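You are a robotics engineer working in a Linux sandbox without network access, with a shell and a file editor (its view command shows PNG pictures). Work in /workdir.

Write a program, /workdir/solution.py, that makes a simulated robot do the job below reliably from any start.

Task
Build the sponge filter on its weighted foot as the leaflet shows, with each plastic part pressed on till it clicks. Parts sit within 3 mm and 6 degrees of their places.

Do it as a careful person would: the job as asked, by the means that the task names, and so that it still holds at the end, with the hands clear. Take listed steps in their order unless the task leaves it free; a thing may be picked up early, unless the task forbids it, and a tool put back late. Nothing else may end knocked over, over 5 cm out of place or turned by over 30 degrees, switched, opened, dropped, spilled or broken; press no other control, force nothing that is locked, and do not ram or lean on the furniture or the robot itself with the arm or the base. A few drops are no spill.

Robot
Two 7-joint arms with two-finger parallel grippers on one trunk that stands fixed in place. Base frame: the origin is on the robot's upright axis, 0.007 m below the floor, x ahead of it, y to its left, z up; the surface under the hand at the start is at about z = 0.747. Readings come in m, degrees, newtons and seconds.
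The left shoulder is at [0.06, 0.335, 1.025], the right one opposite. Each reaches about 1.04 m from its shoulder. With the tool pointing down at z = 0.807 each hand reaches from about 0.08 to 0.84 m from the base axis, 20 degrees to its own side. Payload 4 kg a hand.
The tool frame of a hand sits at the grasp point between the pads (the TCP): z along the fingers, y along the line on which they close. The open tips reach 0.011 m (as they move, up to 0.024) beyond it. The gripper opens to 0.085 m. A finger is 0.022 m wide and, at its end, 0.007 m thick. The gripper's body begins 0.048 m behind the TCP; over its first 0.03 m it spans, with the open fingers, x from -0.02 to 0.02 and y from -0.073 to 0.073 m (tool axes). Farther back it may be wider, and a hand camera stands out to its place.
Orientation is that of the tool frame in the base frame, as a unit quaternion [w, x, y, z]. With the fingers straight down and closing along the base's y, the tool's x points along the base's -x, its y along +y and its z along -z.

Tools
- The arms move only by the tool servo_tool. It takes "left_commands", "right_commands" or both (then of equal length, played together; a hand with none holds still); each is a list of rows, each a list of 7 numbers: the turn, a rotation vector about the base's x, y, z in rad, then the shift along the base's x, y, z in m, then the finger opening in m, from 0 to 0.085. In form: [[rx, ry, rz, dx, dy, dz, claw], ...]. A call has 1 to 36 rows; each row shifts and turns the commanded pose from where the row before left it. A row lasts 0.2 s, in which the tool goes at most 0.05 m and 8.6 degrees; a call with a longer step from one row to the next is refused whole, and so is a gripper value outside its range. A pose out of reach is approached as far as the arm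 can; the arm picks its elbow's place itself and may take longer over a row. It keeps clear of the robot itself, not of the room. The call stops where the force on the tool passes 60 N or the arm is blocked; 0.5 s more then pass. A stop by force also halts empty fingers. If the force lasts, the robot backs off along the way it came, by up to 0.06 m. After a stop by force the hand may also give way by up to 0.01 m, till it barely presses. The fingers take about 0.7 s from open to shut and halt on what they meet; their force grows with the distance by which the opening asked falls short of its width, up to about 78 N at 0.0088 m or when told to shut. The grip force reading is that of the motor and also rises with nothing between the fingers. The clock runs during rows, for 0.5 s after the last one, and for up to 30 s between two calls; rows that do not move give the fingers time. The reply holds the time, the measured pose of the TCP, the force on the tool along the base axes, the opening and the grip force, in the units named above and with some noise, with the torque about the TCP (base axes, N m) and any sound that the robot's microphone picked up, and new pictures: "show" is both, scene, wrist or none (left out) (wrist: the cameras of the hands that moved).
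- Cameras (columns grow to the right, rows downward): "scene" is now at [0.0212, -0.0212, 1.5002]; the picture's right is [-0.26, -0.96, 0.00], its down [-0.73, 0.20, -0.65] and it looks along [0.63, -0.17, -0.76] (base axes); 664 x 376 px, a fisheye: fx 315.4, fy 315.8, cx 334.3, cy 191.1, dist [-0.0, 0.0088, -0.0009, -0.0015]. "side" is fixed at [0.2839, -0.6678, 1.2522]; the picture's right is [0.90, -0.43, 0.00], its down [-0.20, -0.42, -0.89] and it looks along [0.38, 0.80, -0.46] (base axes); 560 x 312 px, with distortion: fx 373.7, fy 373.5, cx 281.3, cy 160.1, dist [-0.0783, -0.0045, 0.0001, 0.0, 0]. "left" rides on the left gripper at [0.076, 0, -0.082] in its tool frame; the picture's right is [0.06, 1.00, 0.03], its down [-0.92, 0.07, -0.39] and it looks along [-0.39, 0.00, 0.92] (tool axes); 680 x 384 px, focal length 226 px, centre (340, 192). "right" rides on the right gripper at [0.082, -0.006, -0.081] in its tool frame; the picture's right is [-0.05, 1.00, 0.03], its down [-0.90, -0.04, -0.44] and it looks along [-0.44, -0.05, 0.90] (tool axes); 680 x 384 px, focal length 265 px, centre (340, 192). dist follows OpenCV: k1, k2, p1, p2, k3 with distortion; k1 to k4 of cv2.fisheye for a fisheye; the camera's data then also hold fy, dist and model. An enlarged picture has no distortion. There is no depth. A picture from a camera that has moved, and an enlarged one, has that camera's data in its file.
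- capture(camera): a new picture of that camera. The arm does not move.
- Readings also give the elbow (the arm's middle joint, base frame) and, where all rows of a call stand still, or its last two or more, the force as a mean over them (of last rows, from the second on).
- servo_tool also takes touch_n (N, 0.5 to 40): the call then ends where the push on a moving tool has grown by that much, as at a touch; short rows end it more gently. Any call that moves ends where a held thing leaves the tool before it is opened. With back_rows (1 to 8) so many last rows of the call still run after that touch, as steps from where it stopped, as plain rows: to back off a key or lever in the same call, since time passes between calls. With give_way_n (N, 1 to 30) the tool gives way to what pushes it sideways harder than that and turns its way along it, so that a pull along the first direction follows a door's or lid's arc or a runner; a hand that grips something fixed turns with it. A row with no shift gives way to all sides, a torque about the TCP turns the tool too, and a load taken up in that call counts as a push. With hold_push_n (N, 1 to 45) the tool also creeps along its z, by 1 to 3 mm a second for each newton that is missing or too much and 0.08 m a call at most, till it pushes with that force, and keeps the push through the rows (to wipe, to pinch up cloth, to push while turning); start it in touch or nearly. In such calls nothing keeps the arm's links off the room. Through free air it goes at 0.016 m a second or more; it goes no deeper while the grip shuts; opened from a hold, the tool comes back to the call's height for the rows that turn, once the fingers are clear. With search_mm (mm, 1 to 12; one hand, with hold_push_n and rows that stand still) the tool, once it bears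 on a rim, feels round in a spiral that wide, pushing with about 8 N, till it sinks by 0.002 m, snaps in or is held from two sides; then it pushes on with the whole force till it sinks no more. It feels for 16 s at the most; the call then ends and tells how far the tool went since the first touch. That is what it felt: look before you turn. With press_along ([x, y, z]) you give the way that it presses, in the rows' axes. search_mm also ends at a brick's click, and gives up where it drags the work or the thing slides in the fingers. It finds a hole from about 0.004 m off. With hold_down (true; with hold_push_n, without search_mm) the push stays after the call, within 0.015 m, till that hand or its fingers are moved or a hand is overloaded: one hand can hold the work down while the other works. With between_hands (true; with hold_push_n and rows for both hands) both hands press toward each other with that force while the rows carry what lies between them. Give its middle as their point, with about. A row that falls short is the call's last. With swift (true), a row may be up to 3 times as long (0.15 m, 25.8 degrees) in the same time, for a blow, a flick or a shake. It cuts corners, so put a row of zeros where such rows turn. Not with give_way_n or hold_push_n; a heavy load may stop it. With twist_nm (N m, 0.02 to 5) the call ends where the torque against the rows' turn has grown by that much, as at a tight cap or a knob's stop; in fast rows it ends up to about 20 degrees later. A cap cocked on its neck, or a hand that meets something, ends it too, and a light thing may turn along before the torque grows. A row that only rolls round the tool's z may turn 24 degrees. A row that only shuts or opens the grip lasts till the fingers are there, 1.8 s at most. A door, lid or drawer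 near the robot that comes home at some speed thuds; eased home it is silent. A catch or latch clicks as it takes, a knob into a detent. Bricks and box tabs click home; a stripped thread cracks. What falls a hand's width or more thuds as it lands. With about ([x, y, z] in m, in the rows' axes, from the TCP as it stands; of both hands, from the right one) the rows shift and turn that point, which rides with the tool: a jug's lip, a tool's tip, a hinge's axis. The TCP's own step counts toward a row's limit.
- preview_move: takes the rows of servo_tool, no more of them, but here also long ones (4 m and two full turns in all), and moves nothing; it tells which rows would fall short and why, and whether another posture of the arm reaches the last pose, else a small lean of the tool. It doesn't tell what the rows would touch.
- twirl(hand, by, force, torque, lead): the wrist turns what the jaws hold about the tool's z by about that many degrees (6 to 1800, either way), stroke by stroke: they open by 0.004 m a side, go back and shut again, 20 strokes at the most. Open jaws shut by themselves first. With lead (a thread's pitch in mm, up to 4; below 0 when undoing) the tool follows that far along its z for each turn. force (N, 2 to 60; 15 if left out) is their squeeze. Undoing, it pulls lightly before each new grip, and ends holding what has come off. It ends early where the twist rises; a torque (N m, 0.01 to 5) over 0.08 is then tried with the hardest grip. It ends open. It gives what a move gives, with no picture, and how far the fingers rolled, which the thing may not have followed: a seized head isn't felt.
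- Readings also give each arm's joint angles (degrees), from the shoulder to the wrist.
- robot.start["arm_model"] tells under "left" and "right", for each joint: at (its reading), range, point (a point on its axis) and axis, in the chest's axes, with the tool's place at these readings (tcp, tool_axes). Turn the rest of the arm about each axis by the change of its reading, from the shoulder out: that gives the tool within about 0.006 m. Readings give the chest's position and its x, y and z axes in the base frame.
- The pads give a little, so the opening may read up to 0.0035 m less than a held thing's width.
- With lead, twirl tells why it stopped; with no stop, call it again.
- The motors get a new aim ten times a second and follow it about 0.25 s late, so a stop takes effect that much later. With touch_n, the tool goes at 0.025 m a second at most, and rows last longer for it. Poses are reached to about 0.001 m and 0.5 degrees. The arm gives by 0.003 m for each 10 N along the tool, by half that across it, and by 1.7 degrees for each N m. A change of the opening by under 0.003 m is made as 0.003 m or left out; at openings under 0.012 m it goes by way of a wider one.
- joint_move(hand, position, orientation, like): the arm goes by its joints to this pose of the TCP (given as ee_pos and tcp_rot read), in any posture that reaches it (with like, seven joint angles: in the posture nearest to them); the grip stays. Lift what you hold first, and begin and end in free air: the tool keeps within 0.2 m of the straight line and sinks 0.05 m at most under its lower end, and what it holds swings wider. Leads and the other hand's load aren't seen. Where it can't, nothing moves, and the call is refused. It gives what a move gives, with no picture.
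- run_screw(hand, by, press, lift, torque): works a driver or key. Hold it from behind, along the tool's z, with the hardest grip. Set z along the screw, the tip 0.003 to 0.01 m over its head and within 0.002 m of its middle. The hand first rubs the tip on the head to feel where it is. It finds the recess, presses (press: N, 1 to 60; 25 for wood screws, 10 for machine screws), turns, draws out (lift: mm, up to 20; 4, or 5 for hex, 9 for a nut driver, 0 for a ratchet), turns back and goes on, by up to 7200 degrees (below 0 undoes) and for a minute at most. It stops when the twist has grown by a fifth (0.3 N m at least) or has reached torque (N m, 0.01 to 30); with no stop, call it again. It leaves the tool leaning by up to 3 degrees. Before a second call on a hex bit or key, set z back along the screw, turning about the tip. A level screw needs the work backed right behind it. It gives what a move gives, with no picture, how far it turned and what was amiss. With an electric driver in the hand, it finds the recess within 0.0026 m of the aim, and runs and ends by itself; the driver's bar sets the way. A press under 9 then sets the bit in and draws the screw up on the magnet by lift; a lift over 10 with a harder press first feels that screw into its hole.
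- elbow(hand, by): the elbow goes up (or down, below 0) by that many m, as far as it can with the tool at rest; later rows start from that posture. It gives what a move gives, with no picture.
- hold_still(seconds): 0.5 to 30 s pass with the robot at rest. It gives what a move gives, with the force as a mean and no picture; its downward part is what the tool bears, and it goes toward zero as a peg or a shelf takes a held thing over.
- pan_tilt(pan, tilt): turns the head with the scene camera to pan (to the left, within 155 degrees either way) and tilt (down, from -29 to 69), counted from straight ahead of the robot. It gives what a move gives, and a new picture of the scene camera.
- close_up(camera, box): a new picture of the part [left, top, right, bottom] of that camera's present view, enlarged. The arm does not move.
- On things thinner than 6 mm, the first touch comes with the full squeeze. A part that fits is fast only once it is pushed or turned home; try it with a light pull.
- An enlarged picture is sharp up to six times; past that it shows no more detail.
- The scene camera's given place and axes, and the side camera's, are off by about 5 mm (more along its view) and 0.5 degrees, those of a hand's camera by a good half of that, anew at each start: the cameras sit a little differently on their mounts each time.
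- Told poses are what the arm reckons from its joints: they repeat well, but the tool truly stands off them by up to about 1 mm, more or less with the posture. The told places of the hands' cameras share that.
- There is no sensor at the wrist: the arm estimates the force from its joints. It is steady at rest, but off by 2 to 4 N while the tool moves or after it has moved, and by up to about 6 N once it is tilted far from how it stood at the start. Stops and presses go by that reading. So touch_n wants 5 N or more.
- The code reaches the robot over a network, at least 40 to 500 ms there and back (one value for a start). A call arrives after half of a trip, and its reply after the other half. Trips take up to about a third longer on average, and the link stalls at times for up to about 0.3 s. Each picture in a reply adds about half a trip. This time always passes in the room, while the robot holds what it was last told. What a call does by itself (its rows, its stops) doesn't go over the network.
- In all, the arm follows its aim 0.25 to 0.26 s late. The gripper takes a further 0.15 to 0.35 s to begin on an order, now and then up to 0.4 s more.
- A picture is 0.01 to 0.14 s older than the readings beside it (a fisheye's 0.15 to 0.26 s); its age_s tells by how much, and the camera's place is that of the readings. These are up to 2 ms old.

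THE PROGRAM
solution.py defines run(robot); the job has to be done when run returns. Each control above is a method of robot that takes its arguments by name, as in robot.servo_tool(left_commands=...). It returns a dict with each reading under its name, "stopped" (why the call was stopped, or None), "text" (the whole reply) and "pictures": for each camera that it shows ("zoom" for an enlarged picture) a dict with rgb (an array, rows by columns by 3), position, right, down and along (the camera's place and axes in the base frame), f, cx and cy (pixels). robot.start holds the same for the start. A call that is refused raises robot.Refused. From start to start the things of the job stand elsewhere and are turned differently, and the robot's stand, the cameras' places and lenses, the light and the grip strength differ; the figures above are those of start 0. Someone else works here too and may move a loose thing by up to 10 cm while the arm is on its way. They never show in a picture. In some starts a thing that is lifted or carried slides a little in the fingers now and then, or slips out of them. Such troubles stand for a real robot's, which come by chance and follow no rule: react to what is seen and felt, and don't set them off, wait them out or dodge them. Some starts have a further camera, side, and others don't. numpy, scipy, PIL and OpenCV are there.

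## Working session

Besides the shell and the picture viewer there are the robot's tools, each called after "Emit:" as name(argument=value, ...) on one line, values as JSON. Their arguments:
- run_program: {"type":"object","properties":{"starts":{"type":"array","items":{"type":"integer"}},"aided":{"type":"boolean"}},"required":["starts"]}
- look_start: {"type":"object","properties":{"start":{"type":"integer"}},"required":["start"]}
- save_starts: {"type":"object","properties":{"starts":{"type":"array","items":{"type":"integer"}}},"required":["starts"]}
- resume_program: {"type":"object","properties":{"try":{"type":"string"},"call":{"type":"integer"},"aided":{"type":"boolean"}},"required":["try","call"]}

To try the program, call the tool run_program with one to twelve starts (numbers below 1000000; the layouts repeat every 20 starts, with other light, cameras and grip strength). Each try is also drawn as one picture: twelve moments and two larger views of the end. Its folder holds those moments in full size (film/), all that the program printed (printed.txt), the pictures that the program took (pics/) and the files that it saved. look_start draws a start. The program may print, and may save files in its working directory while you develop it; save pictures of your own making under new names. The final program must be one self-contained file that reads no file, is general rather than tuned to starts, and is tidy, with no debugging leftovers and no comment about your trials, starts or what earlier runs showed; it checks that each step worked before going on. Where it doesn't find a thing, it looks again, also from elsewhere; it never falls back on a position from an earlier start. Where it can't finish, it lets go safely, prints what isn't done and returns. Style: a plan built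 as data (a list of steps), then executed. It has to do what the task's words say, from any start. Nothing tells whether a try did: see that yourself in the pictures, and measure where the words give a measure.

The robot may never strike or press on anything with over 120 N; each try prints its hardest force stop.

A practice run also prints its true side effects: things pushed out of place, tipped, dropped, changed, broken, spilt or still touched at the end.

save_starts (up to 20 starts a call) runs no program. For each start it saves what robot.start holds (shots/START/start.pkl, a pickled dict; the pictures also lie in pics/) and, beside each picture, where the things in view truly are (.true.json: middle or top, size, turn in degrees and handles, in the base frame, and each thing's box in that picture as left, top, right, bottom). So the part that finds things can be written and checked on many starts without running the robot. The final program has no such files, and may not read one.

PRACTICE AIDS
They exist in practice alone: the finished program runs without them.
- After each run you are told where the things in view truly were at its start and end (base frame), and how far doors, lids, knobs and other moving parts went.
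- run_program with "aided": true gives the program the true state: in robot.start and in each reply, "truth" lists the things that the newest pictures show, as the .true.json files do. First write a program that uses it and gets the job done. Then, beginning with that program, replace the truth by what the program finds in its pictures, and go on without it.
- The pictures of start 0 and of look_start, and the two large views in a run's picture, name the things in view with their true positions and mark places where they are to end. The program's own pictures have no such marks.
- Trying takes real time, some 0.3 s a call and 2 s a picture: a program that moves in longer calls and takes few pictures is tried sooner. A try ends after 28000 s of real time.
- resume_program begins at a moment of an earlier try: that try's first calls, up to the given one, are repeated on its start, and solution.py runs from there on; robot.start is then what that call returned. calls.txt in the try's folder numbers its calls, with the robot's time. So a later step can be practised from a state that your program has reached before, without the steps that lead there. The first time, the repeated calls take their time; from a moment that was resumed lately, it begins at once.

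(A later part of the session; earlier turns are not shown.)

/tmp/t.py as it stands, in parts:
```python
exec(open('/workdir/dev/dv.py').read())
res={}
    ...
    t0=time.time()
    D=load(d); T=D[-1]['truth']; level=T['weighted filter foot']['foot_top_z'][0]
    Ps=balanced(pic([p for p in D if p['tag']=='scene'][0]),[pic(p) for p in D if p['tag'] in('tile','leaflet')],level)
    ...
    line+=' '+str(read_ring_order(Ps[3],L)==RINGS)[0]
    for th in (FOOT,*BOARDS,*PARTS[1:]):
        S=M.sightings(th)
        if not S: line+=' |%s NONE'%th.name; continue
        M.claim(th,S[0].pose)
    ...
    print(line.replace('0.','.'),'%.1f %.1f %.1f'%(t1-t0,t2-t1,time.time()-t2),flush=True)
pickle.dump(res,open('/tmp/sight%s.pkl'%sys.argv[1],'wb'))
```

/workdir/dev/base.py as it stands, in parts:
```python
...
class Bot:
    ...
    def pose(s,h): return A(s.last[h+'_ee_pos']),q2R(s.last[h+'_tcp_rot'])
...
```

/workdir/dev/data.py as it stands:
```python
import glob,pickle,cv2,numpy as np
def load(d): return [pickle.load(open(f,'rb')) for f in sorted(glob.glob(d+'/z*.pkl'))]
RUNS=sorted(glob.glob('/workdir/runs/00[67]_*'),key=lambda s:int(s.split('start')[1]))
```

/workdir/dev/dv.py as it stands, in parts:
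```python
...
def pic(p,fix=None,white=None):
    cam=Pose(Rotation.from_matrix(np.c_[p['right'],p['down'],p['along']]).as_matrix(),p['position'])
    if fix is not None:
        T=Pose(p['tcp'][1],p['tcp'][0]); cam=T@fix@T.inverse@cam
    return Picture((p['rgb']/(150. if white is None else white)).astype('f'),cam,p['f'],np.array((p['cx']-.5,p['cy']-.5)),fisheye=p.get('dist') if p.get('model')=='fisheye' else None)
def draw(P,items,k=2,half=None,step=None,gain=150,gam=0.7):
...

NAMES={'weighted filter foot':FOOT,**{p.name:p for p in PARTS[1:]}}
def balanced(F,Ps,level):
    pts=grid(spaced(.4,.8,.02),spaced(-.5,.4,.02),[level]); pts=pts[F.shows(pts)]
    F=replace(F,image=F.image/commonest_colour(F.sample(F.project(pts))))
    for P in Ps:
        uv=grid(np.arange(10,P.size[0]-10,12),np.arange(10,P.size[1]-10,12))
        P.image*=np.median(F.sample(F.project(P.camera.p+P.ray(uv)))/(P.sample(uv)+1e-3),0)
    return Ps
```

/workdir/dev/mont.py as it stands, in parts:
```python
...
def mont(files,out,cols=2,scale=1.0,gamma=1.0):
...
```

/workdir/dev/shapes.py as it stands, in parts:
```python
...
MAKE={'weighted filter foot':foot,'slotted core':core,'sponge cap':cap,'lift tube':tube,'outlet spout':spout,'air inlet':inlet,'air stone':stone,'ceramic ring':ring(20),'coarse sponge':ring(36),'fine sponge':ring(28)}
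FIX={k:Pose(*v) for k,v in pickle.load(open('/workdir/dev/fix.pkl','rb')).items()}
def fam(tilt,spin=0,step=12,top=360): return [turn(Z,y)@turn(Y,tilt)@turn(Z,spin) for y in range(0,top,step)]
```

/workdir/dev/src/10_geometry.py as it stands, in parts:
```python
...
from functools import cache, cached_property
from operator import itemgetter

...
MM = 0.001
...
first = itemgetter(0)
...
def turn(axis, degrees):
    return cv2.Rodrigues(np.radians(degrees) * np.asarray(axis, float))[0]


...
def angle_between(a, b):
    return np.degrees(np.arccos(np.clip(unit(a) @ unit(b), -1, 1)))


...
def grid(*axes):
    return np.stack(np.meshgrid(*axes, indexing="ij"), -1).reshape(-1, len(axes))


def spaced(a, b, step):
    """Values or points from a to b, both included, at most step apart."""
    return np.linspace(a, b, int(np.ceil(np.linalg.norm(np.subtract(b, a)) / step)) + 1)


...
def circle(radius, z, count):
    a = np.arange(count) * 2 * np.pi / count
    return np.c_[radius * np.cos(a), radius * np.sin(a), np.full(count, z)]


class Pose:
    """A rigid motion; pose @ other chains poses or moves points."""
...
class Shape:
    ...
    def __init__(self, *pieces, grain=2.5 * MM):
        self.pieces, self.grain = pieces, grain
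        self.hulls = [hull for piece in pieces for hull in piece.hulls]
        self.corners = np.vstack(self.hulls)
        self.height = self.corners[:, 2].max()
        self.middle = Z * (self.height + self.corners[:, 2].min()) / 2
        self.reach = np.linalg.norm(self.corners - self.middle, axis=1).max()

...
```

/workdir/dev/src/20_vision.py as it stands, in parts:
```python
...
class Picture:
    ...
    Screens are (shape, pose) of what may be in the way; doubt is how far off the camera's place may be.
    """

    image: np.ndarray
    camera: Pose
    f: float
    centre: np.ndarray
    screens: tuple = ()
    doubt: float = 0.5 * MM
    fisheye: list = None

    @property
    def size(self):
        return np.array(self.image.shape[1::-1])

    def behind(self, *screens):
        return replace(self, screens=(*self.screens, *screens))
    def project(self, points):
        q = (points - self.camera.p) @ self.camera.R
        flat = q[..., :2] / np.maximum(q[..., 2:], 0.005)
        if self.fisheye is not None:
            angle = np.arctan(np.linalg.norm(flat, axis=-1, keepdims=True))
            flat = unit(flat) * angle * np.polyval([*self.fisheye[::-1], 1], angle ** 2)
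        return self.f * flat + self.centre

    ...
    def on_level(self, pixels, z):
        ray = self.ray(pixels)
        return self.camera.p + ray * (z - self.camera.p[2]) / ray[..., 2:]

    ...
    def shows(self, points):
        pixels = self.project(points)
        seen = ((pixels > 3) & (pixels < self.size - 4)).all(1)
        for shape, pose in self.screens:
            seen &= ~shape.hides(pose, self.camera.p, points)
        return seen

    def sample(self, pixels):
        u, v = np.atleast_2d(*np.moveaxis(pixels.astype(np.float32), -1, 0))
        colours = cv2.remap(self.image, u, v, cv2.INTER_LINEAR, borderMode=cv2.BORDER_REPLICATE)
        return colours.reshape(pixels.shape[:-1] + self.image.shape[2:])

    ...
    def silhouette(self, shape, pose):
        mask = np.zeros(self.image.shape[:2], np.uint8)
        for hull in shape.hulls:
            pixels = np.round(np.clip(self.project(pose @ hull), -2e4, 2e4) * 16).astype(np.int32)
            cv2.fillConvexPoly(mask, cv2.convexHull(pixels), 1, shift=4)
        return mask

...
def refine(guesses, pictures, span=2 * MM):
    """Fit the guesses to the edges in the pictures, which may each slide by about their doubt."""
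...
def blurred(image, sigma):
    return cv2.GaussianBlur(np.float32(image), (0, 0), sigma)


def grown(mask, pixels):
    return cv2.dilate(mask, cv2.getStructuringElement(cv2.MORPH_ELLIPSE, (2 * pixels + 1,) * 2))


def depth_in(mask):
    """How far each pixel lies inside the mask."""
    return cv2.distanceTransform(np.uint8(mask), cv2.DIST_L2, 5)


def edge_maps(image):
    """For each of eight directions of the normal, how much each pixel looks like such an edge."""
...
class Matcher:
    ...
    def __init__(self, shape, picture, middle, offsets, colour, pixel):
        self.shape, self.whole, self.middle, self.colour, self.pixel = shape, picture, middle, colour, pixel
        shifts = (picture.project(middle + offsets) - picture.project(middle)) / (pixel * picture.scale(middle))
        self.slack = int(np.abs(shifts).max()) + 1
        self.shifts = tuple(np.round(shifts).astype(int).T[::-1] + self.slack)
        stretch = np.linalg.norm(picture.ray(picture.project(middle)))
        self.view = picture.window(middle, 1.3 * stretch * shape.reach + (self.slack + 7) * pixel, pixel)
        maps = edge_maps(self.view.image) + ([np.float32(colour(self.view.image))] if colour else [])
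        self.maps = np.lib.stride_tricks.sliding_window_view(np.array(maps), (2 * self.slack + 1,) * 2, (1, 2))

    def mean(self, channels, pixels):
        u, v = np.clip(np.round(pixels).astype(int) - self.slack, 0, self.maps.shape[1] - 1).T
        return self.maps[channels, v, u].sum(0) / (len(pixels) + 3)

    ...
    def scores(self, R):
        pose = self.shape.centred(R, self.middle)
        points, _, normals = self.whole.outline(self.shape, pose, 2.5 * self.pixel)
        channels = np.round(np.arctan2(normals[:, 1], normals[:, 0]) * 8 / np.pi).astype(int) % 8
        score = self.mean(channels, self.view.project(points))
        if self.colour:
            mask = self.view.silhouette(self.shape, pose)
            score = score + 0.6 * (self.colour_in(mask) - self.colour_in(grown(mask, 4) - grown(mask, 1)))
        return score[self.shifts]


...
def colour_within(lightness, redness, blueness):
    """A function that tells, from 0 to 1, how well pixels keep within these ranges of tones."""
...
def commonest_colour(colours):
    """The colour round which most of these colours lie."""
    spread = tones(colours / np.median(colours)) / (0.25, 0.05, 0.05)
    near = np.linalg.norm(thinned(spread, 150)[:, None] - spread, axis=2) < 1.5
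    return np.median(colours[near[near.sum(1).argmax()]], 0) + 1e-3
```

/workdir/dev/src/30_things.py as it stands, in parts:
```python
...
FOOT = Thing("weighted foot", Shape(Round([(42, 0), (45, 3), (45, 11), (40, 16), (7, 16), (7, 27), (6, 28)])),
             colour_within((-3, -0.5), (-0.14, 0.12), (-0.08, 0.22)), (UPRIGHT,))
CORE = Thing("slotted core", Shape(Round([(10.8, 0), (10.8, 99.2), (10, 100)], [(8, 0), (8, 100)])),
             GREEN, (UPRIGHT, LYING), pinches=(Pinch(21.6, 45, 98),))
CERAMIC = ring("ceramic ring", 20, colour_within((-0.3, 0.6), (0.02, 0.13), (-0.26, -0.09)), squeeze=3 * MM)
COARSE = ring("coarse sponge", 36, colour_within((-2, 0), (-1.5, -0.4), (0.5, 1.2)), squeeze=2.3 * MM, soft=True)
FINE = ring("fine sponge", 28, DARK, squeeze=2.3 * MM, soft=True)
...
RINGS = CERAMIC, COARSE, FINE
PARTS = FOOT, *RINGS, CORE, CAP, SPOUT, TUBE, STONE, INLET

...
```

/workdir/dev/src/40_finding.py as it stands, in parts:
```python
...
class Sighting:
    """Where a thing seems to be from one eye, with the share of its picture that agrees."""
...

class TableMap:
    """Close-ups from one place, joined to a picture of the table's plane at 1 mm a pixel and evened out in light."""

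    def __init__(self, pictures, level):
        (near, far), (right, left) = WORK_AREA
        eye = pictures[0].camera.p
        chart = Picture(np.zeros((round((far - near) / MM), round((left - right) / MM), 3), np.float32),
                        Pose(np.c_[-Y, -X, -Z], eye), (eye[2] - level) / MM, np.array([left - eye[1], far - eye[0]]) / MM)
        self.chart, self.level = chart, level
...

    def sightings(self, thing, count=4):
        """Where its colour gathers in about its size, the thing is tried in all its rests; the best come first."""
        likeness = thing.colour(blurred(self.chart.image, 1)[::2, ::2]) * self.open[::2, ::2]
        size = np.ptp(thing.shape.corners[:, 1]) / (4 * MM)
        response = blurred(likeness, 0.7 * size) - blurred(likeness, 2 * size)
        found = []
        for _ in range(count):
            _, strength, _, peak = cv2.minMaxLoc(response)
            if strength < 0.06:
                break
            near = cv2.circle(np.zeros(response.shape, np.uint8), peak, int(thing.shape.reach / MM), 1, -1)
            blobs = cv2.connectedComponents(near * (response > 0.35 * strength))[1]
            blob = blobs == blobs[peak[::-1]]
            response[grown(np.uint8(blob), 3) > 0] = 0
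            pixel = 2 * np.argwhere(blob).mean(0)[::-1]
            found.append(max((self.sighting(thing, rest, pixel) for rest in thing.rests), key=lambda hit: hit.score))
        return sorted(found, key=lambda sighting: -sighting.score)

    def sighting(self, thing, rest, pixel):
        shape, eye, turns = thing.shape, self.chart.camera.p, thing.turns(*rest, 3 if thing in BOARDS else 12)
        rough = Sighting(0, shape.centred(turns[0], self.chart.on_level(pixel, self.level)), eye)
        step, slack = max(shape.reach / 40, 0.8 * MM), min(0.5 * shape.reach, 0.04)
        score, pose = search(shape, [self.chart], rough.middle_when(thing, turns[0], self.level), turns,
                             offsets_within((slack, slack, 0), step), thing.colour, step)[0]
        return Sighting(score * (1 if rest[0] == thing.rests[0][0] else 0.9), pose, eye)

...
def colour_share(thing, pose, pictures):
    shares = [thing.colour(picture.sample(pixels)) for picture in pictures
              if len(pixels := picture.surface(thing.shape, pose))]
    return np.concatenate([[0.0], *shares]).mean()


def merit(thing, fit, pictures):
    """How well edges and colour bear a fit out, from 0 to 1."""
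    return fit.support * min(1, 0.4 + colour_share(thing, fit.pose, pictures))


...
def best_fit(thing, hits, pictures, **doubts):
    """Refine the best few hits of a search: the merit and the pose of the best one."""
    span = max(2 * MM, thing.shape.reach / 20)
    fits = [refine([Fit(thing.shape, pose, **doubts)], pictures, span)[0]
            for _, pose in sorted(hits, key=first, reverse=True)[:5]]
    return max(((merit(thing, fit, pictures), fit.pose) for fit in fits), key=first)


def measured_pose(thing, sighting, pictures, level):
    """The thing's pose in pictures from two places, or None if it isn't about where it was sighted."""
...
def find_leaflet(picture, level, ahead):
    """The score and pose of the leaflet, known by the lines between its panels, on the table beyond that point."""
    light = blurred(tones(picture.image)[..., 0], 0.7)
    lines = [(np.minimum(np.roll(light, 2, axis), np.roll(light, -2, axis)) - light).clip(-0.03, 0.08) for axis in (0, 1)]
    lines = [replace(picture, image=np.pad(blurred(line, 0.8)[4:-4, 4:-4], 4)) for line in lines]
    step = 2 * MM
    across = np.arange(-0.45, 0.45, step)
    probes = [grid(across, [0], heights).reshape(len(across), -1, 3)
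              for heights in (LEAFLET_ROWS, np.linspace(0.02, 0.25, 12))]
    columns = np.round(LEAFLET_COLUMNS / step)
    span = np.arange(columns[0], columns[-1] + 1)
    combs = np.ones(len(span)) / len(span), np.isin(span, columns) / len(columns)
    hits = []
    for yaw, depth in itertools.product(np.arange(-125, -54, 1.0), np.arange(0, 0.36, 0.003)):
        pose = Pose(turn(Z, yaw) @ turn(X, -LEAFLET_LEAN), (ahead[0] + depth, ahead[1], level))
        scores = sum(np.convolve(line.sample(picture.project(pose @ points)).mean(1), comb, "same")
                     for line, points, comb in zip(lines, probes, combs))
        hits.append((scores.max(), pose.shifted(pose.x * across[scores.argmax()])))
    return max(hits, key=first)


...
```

View /workdir/v/a.png

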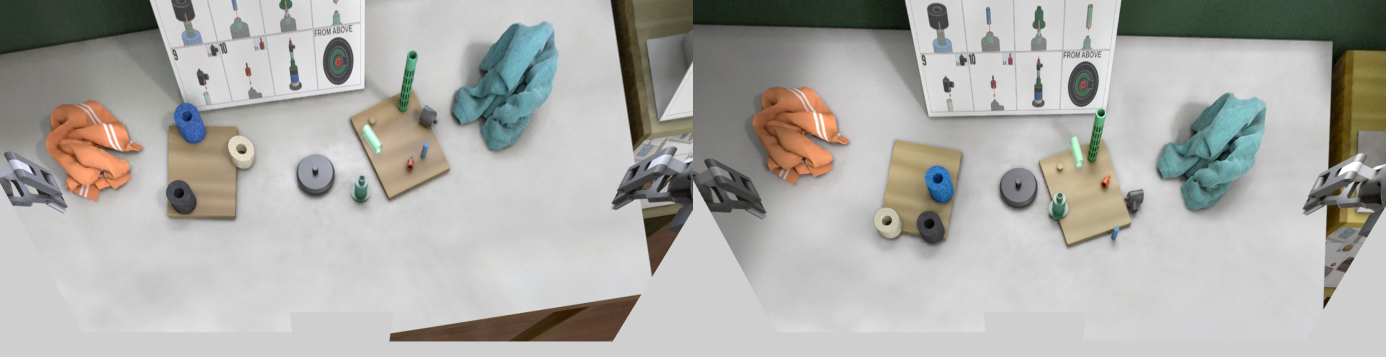

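```bash
cd /workdir && python3 - <<'EOF'
p='/workdir/dev/src/40_finding.py'; s=open(p).read()
a=s.index('    def sightings(self'); b=s.index('    def sighting(self')
s=s[:a]+'''    def colour_spots(self, thing):
        """Pixels round which the thing's colour gathers in about its size."""
        likeness = thing.colour(blurred(self.chart.image, 1)[::2, ::2]) * self.open[::2, ::2]
        size = thing.shape.radius / (2 * MM)
        return peaks(blurred(likeness, 0.7 * size) - blurred(likeness, 2 * size), 0.06, 0.35, thing.shape.reach / MM, 4)

    def circle_spots(self, thing):
        """Pixels round which edges form a circle as wide as the thing."""
        maps = edge_maps(blurred(self.chart.image, 1)[::2, ::2])
        rim = np.round(circle(thing.shape.radius / (2 * MM), 0, 16)).astype(int)
        response = np.mean([np.roll(grown(maps[k % 8], 1), (-v, -u), (0, 1)) for k, (u, v, _) in enumerate(rim)], 0)
        return peaks(blurred(response, 0.7) * (depth_in(self.open) > 10)[::2, ::2], 0.3, 0.7, thing.shape.radius / MM, 2)

    def sightings(self, thing):
        """The thing tried in all its rests at its likely spots; the best come first."""
        spots = self.colour_spots(thing) + (self.circle_spots(thing) if thing in (FOOT, *RINGS) else [])
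        score = attrgetter("score")
        return sorted((max((self.sighting(thing, rest, 2 * spot) for rest in thing.rests), key=score) for spot in spots),
                      key=score, reverse=True)

'''+s[b:]
s=s.replace('''class TableMap:''','''def peaks(response, least, share, radius, count):
    """The middles of the highest hills of a response, each cut off at this share of its height."""
    found = []
    while len(found) < count and response.max() > least:
        _, height, _, top = cv2.minMaxLoc(response)
        near = cv2.circle(np.zeros(response.shape, np.uint8), top, int(radius), 1, -1)
        hills = cv2.connectedComponents(near * (response > share * height))[1]
        hill = hills == hills[top[::-1]]
        response[grown(np.uint8(hill), 3) > 0] = 0
        found.append(np.argwhere(hill).mean(0)[::-1])
    return found


class TableMap:''')
s=s.replace("return fit.support * min(1, 0.4 + colour_share(thing, fit.pose, pictures))","return fit.support * (0.7 + 0.3 * colour_share(thing, fit.pose, pictures))")
open(p,'w').write(s)
p='/workdir/dev/src/30_things.py'; s=open(p).read()
s=s.replace("colour_within((-3, -0.5), (-0.14, 0.12), (-0.08, 0.22))","colour_within((-3, -0.35), (-0.14, 0.1), (-0.02, 0.22))")
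s=s.replace("PARTS = FOOT, *RINGS, CORE,","PARTS = FOOT, COARSE, FINE, CERAMIC, CORE,")
open(p,'w').write(s)
EOF
sed -i 's/^from operator import itemgetter/from operator import attrgetter, itemgetter/' dev/src/10_geometry.py
sed -i 's/(FOOT,\*BOARDS,\*PARTS\[1:\])/(*PARTS,*BOARDS)/' /tmp/t.py
export OMP_NUM_THREADS=1; (python3 /tmp/t.py 0 & python3 /tmp/t.py 1; wait) | cut -d'|' -f1,2,5,12,13
cat > /tmp/t2.py <<'EOF'
exec(open('/workdir/dev/dv.py').read())
FIX={k:Pose(*v) for k,v in pickle.load(open('/workdir/dev/fix.pkl','rb')).items()}
S=pickle.load(open('/tmp/sight%s.pkl'%sys.argv[1],'rb')); PP=pickle.load(open('/workdir/dev/poses.pkl','rb'))
for d in RUNS[int(sys.argv[1])::2]:
    D=load(d); T=D[-1]['truth']; level=T['weighted filter foot']['foot_top_z'][0]; line=d[-7:]; t0=time.time()
    for n,th in NAMES.items():
        ps=[p for p in D if p['tag']==n][:2]; h=ps[0]['hand']
        F=pic([p for p in D if p['tag']=='full' and p['hand']==h][0]); pts=grid(spaced(.4,.8,.02),spaced(-.5,.4,.02),[level]); pts=pts[F.shows(pts)]
        Ps=[pic(p,FIX[d,h],commonest_colour(F.sample(F.project(pts)))) for p in ps]
        R,p,eye=S[d,n]; pose=measured_pose(th,Sighting(0,Pose(R,p),eye),Ps,level)
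        if pose is None: line+=' |%s NONE'%n; continue
        f=refine([Fit(th.shape,pose)],Ps)[0]; q=Pose(*PP[n,d][:2]); a=angle_between(q.z,pose.z)
        if th.reversible: a=min(a,180-a)
        if not th.round: a=max(a,angle_between(q.x,pose.x))
        line+=' |%.1f %d %.2f'%(np.linalg.norm(pose@th.shape.middle-q@th.shape.middle)*1000,a,merit(th,f,Ps))
    print(line.replace('0.','.'),'%.0f'%(time.time()-t0),flush=True)
EOF
(python3 /tmp/t2.py 0 & python3 /tmp/t2.py 1; wait)
```

```text
_start1 |weighted filter foot NONE |coarse sponge NONE |1.5 0 .47 |1.1 0 .45 |.1 0 .52 |.1 0 .50 |.2 0 .51 |.2 0 .51 |.2 0 .58 |.4 0 .52 5
_start0 |.1 0 .51 |.0 0 .57 |.2 0 .62 |.1 0 .63 |.3 0 .52 |.1 0 .51 |.2 6 .54 |.6 0 .47 |.2 0 .59 |.2 0 .57 6
_start3 |.3 0 .58 |.3 0 .58 |.3 0 .62 |.2 0 .61 |.1 0 .56 |.3 0 .55 |.3 0 .55 |lift tube NONE |.1 0 .60 |.1 0 .53 5
_start2 |.5 0 .60 |.1 0 .61 |.1 0 .65 |.2 0 .63 |.3 0 .55 |.4 0 .54 |.4 0 .55 |.5 0 .52 |.5 0 .63 |.8 0 .59 5
_start5 |.3 0 .59 |.4 0 .61 |.4 0 .63 |.4 0 .61 |.4 0 .58 |.5 0 .55 |outlet spout NONE |.7 0 .53 |.6 0 .65 |.5 0 .58 5
_start4 |.4 0 .44 |.5 0 .51 |.5 0 .62 |.2 0 .57 |.1 0 .60 |.2 0 .54 |.3 0 .52 |.1 0 .55 |.3 0 .59 |.4 0 .58 6
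_start7 |.3 0 .52 |.4 0 .62 |.3 0 .66 |.2 0 .63 |1.3 0 .58 |.2 0 .53 |.4 157 .49 |.5 0 .51 |.3 0 .62 |.4 0 .59 19
start11 |.8 0 .50 |.1 0 .63 |1.3 2 .64 |.1 0 .62 |.1 0 .58 |.4 0 .55 |.4 0 .54 |.5 0 .56 |.3 0 .61 |.3 0 .56 5
start14 |.5 0 .51 |.2 0 .59 |.3 0 .63 |.6 0 .58 |.4 0 .56 |sponge cap NONE |.4 0 .50 |.5 0 .45 |.6 0 .55 |1.0 1 .49 5
start18 |weighted filter foot NONE |.2 0 .59 |.2 0 .63 |.2 0 .60 |.2 0 .54 |.3 0 .54 |outlet spout NONE |.2 0 .48 |.2 0 .59 |.2 0 .55 5Traceback (most recent call last):
  File "/tmp/t.py", line 8, in <module>
    f=M.sightings(FOOT)[0]; off=f.pose@FOOT.shape.middle-T['weighted filter foot']['centre']
      ~~~~~~~~~~~^^^^^^
  File "/workdir/dev/src/40_finding.py", line 89, in sightings
    spots = self.colour_spots(thing) + (self.circle_spots(thing) if thing in (FOOT, *RINGS) else [])
            ~~~~~~~~~~~~~~~~~^^^^^^^
  File "/workdir/dev/src/40_finding.py", line 77, in colour_spots
    size = thing.shape.radius / (2 * MM)
           ^^^^^^^^^^^^^^^^^^
AttributeError: 'Shape' object has no attribute 'radius'
Traceback (most recent call last):
  File "/tmp/t.py", line 8, in <module>
    f=M.sightings(FOOT)[0]; off=f.pose@FOOT.shape.middle-T['weighted filter foot']['centre']
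      ~~~~~~~~~~~^^^^^^
  File "/workdir/dev/src/40_finding.py", line 89, in sightings
    spots = self.colour_spots(thing) + (self.circle_spots(thing) if thing in (FOOT, *RINGS) else [])
            ~~~~~~~~~~~~~~~~~^^^^^^^
  File "/workdir/dev/src/40_finding.py", line 77, in colour_spots
    size = thing.shape.radius / (2 * MM)
           ^^^^^^^^^^^^^^^^^^
AttributeError: 'Shape' object has no attribute 'radius'
bash:  3029 Killed                     python3 /tmp/t2.py 1
```

```bash
cd /workdir && python3 - <<'EOF'
p='/workdir/dev/src/10_geometry.py'; s=open(p).read()
s=s.replace('''        self.height = self.corners[:, 2].max()
''','''        self.radius, self.height = self.corners[:, 1:].max(0)
''')
open(p,'w').write(s)
p='/workdir/dev/src/20_vision.py'; s=open(p).read()
s=s.replace('''        self.slack = int(np.abs(shifts).max()) + 1
''','''        shifts = shifts.clip(-70, 70)
        self.slack = int(np.abs(shifts).max()) + 1
''')
open(p,'w').write(s)
p='/tmp/t2.py'; s=open(p).read()
a=s.index("        F=pic("); b=s.index("        R,p,eye")
s=s[:a]+'''        Ps=[pic(p,FIX[d,h]) for p in ps]
        for P in Ps:
            uv=grid(np.arange(10,670,12),np.arange(10,374,12)); w=P.on_level(uv,level); on=np.zeros(len(w),bool)
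            for bn in('tube board','sponge board'): on|=(abs((w-T[bn]['centre'])@turn(Z,T[bn]['yaw']))<(.08,.105,1)).all(1)
            free=P.silhouette(th.shape,Pose(*PP[n,d][:2]))[uv[:,1],uv[:,0]]==0
            P.image/=commonest_colour(P.sample(uv[free])/np.where(on[free,None],np.exp(-.37+np.array([.17,0,-.27])),1)).astype('f')
'''+s[b:]
s=s.replace("if pose is None: line+=' |%s NONE'%n; continue","if pose is None: line+=' |%s NONE'%n; [cv2.imwrite('/tmp/f_%s_%s_%d.png'%(d[-2:],n[-4:],k),draw(P,[(th.shape,Pose(R,p))],1,half=190)) for k,P in enumerate(Ps)]; continue")
open(p,'w').write(s)
EOF
export OMP_NUM_THREADS=1; (python3 /tmp/t.py 0 & python3 /tmp/t.py 1; wait) | cut -d'|' -f1,2,5,12,13; rm -f /tmp/f_*; (python3 /tmp/t2.py 0 & python3 /tmp/t2.py 1; wait)
```

```text
_start1 L .015 32 98 -1 F |foo 0 .79/.79 |rin 7 1.00/.97 |boa 3 1.02/.96 |boa 6 .96/.96 0.6 3.8 3.7
_start0 L .021 -11 99 2 F |foo 0 .85/.84 |rin 4 1.02/1.01 |boa 5 1.07/.97 |boa 9 .99/.81 0.5 3.9 3.9
_start3 L .046 -4 0 1 T |foo 0 .76/.75 |rin 2 .91/.88 |boa 3 1.08/1.07 |boa 8 .99/.98 0.4 3.7 3.6
_start2 L .019 12 0 -1 T |foo 0 .85/.84 |rin 7 .99/.96 |boa 1 1.07/1.06 |boa 3 .99/.98 0.4 3.9 3.5
_start5 L .026 7 1 0 T |foo 0 .73/.73 |rin 5 1.12/1.10 |boa 1 1.15/1.14 |boa 2 .90/.86 0.4 3.9 3.5
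_start4 L .027 7 -3 0 T |foo 0 1.02/1.00 |rin 4 .60/.42 |boa 4 1.08/1.04 |boa 3 1.04/1.02 0.4 3.9 3.6
_start8 L .029 6 1 1 T |foo 0 .94/.94 |rin 1 .76/.76 |boa 2 1.21/1.19 |boa 5 1.01/1.01 0.4 3.8 3.6
_start7 L .024 -7 0 -1 T |foo 0 .93/.92 |rin 7 1.18/1.18 |boa 6 1.09/1.09 |boa 3 1.03/1.02 0.4 3.9 3.7
start12 L .032 7 1 1 T |foo 0 .82/.79 |rin 3 1.12/1.09 |boa 4 1.15/1.15 |boa 2 .90/.90 0.4 4.1 3.5
start11 L .029 -4 0 1 T |foo 0 .99/.98 |rin 3 1.05/1.04 |boa 6 1.17/1.15 |boa 5 .99/.99 0.3 3.9 3.6
start16 L .023 5 4 0 T |foo 0 .86/.86 |rin 6 1.06/1.04 |boa 5 1.10/1.02 |boa 2 1.03/.71 0.4 4.1 3.6
start14 L .028 7 0 -1 T |foo 0 .67/.67 |rin 6 .99/.94 |boa 2 1.10/1.09 |boa 3 1.00/.99 0.3 4.0 3.5
start19 L .029 -4 -1 0 T |foo 0 .95/.95 |rin 1 1.02/1.02 |boa 3 1.03/1.02 |boa 6 .88/.86 0.4 3.9 3.6
start18 L .037 6 1 -1 T |foo 0 1.06/1.06 |rin 6 .98/.39 |boa 1 1.05/1.03 |boa 2 .90/.89 0.3 3.8 3.8
_start0 |.1 0 .69 |.1 0 .76 |.2 0 .82 |.1 0 .68 |.3 0 .67 |.1 0 .66 |outlet spout NONE |.6 0 .59 |.2 0 .76 |.2 0 .75 4
_start1 |weighted filter foot NONE |1.9 2 .52 |1.1 0 .82 |1.2 0 .53 |.1 0 .66 |.1 0 .64 |.2 0 .65 |.2 0 .66 |.2 0 .74 |.4 0 .66 5
_start2 |.6 0 .82 |.1 0 .83 |.2 0 .87 |.2 0 .76 |.3 0 .71 |.4 0 .63 |.4 0 .72 |1.5 0 .68 |.5 0 .84 |.8 0 .63 4
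_start3 |.3 0 .80 |.2 0 .79 |.3 0 .84 |.2 0 .73 |.1 0 .73 |.4 0 .69 |.4 0 .73 |lift tube NONE |.1 0 .80 |.1 0 .68 3
_start5 |.3 0 .82 |.4 0 .83 |.4 0 .86 |.4 0 .80 |.4 0 .76 |.5 0 .73 |.7 2 .69 |.7 0 .70 |.6 0 .87 |.5 0 .76 3
_start4 |.3 0 .55 |.5 0 .66 |.5 0 .85 |.2 0 .68 |.1 0 .77 |.2 0 .71 |.4 0 .65 |.1 0 .70 |.3 0 .77 |.4 0 .63 4
_start8 |.2 0 .83 |.4 0 .81 |.4 0 .84 |.6 0 .80 |.4 0 .76 |.4 0 .72 |outlet spout NONE |.8 0 .76 |.6 0 .81 |.5 0 .73 4
_start7 |2.7 0 .57 |.3 0 .83 |.3 0 .87 |.2 0 .74 |.4 0 .74 |.2 0 .69 |.3 1 .60 |.5 0 .70 |.3 0 .80 |.4 0 .76 4
start11 |.8 0 .65 |.1 0 .86 |1.2 2 .87 |.0 0 .76 |.2 0 .75 |.4 0 .72 |.4 0 .73 |.1 0 .71 |.3 0 .80 |.3 0 .69 3
start12 |.1 0 .72 |.3 0 .82 |.3 0 .84 |.4 0 .78 |.3 0 .71 |.2 0 .71 |.1 0 .77 |.2 0 .74 |.2 0 .80 |.3 0 .61 3
start16 |1.1 1 .64 |1.7 2 .85 |.5 0 .87 |.6 0 .76 |1.0 0 .68 |.2 0 .72 |1.3 0 .52 |.3 1 .66 |1.1 0 .68 |.1 1 .78 4
start14 |2.2 2 .43 |.2 0 .81 |.3 0 .84 |.6 0 .74 |.4 0 .72 |.2 0 .65 |.3 0 .61 |.5 0 .55 |.6 0 .69 |1.0 1 .54 5
start19 |.9 0 .76 |.2 0 .74 |.4 0 .78 |.1 0 .75 |.7 0 .65 |.8 0 .69 |1.1 0 .71 |1.6 0 .64 |.9 0 .79 |1.1 0 .73 3
start18 |5.1 1 .41 |.2 0 .79 |.2 0 .83 |.2 0 .76 |.1 0 .68 |.4 0 .70 |1.9 9 .49 |.2 0 .62 |.2 0 .77 |.2 0 .72 4
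```

```bash
cd /workdir && python3 - <<'EOF'
p='/workdir/dev/src/20_vision.py'; s=open(p).read()
s=s.replace('''        return score[self.shifts]
''','''        return grown(score, round(self.whole.doubt / self.pixel))[self.shifts]
''')
s=s.replace("doubt: float = 0.5 * MM","doubt: float = 0.01 * MM")
open(p,'w').write(s)
p='/workdir/dev/src/40_finding.py'; s=open(p).read()
s=s.replace(".clip(-0.03, 0.08)",".clip(-0.08, 0.08)").replace("span = max(2 * MM, thing.shape.reach / 20)","span = max(2.5 * MM, thing.shape.reach / 20)")
open(p,'w').write(s)
p='/tmp/t2.py'; s=open(p).read()
s=s.replace("        for P in Ps:\n","        for P in Ps:\n            P.doubt=1.8*MM\n")
open(p,'w').write(s)
EOF
export OMP_NUM_THREADS=1; rm -f /tmp/f_*; (python3 /tmp/t2.py 0 & python3 /tmp/t2.py 1; wait)
cat > /tmp/t3.py <<'EOF'
exec(open('/workdir/dev/dv.py').read())
out=[]
for d in RUNS[:3]:
    D=load(d); T=D[-1]['truth']; level=T['weighted filter foot']['foot_top_z'][0]
    P=balanced(pic([p for p in D if p['tag']=='scene'][0]),[pic(p) for p in D if p['tag'] in('leaflet',)],level)[0]
    sc,L=find_leaflet(P,level,T['weighted filter foot']['centre']); print(sc,P.f); out.append(draw(P,[(LEAFLET,L)],.7))
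mont(out,'v/a.png',3)
EOF
python3 /tmp/t3.py
```

```text
_start1 |weighted filter foot NONE |.1 0 .85 |.3 0 .87 |.2 0 .76 |.9 0 .67 |.4 0 .65 |.5 0 .66 |.4 0 .67 |.3 0 .74 |1.1 0 .69 3
_start0 |.4 0 .69 |.3 0 .76 |.4 0 .83 |.2 0 .68 |.3 0 .68 |.2 0 .66 |outlet spout NONE |1.1 0 .63 |.4 0 .76 |.1 0 .75 4
_start3 |.4 0 .80 |.5 0 .79 |.5 0 .84 |.1 0 .74 |1.9 0 .73 |.2 0 .69 |.2 0 .73 |lift tube NONE |.1 0 .81 |.6 0 .69 3
_start2 |.3 0 .83 |.3 0 .83 |.3 0 .88 |.2 0 .75 |.6 0 .72 |.4 0 .63 |.5 0 .72 |.5 0 .68 |.7 0 .84 |.3 0 .64 3
_start5 |.4 0 .82 |.1 0 .83 |.2 0 .86 |.2 0 .80 |.5 0 .76 |.2 0 .74 |.7 0 .69 |.3 0 .73 |.3 0 .86 |.7 0 .77 2
_start4 |weighted filter foot NONE |.3 0 .67 |.1 0 .85 |.3 0 .68 |.4 0 .78 |.2 0 .72 |.5 0 .66 |.5 0 .71 |.3 0 .77 |.3 0 .64 3
_start8 |.3 0 .83 |.2 0 .81 |.2 0 .84 |.4 0 .81 |.9 0 .76 |.1 0 .73 |outlet spout NONE |1.3 0 .80 |.1 0 .83 |.2 0 .73 4
_start7 |1.3 0 .67 |.4 0 .84 |.4 0 .87 |.3 0 .74 |.2 0 .74 |.1 0 .69 |.4 0 .60 |.6 0 .70 |.5 0 .81 |.8 0 .76 4
start12 |.4 0 .72 |.3 0 .82 |.4 0 .84 |.1 0 .78 |.3 0 .71 |.1 0 .71 |.2 0 .77 |.8 0 .75 |.2 0 .80 |.4 0 .62 3
start11 |weighted filter foot NONE |.1 0 .86 |.1 0 .87 |.1 0 .76 |.3 0 .74 |.5 0 .73 |.7 0 .74 |.7 0 .72 |.2 0 .80 |.4 0 .70 3
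start16 |.4 0 .65 |.3 0 .87 |.6 0 .88 |.2 0 .78 |1.9 0 .68 |.1 0 .72 |.6 1 .50 |.5 0 .71 |.1 0 .80 |.2 0 .78 4
start14 |1.2 0 .67 |.1 0 .81 |.3 0 .84 |.1 0 .75 |.4 0 .72 |.2 0 .65 |1.5 0 .63 |.3 0 .56 |.3 0 .70 |1.0 1 .54 5
start19 |.6 0 .75 |.7 0 .75 |.4 0 .80 |.1 0 .75 |.8 0 .64 |.2 0 .70 |.5 0 .71 |.3 0 .67 |.3 0 .80 |.5 0 .70 3
start18 |2.6 2 .47 |.4 0 .79 |.4 0 .83 |.2 0 .76 |.5 0 .69 |.1 0 .70 |3.2 11 .51 |.5 0 .62 |.4 0 .77 |.2 0 .73 4
0.002160261969072791 1115.8
0.0028840830672384058 1081.7
0.003889749037676412 1112.4
```

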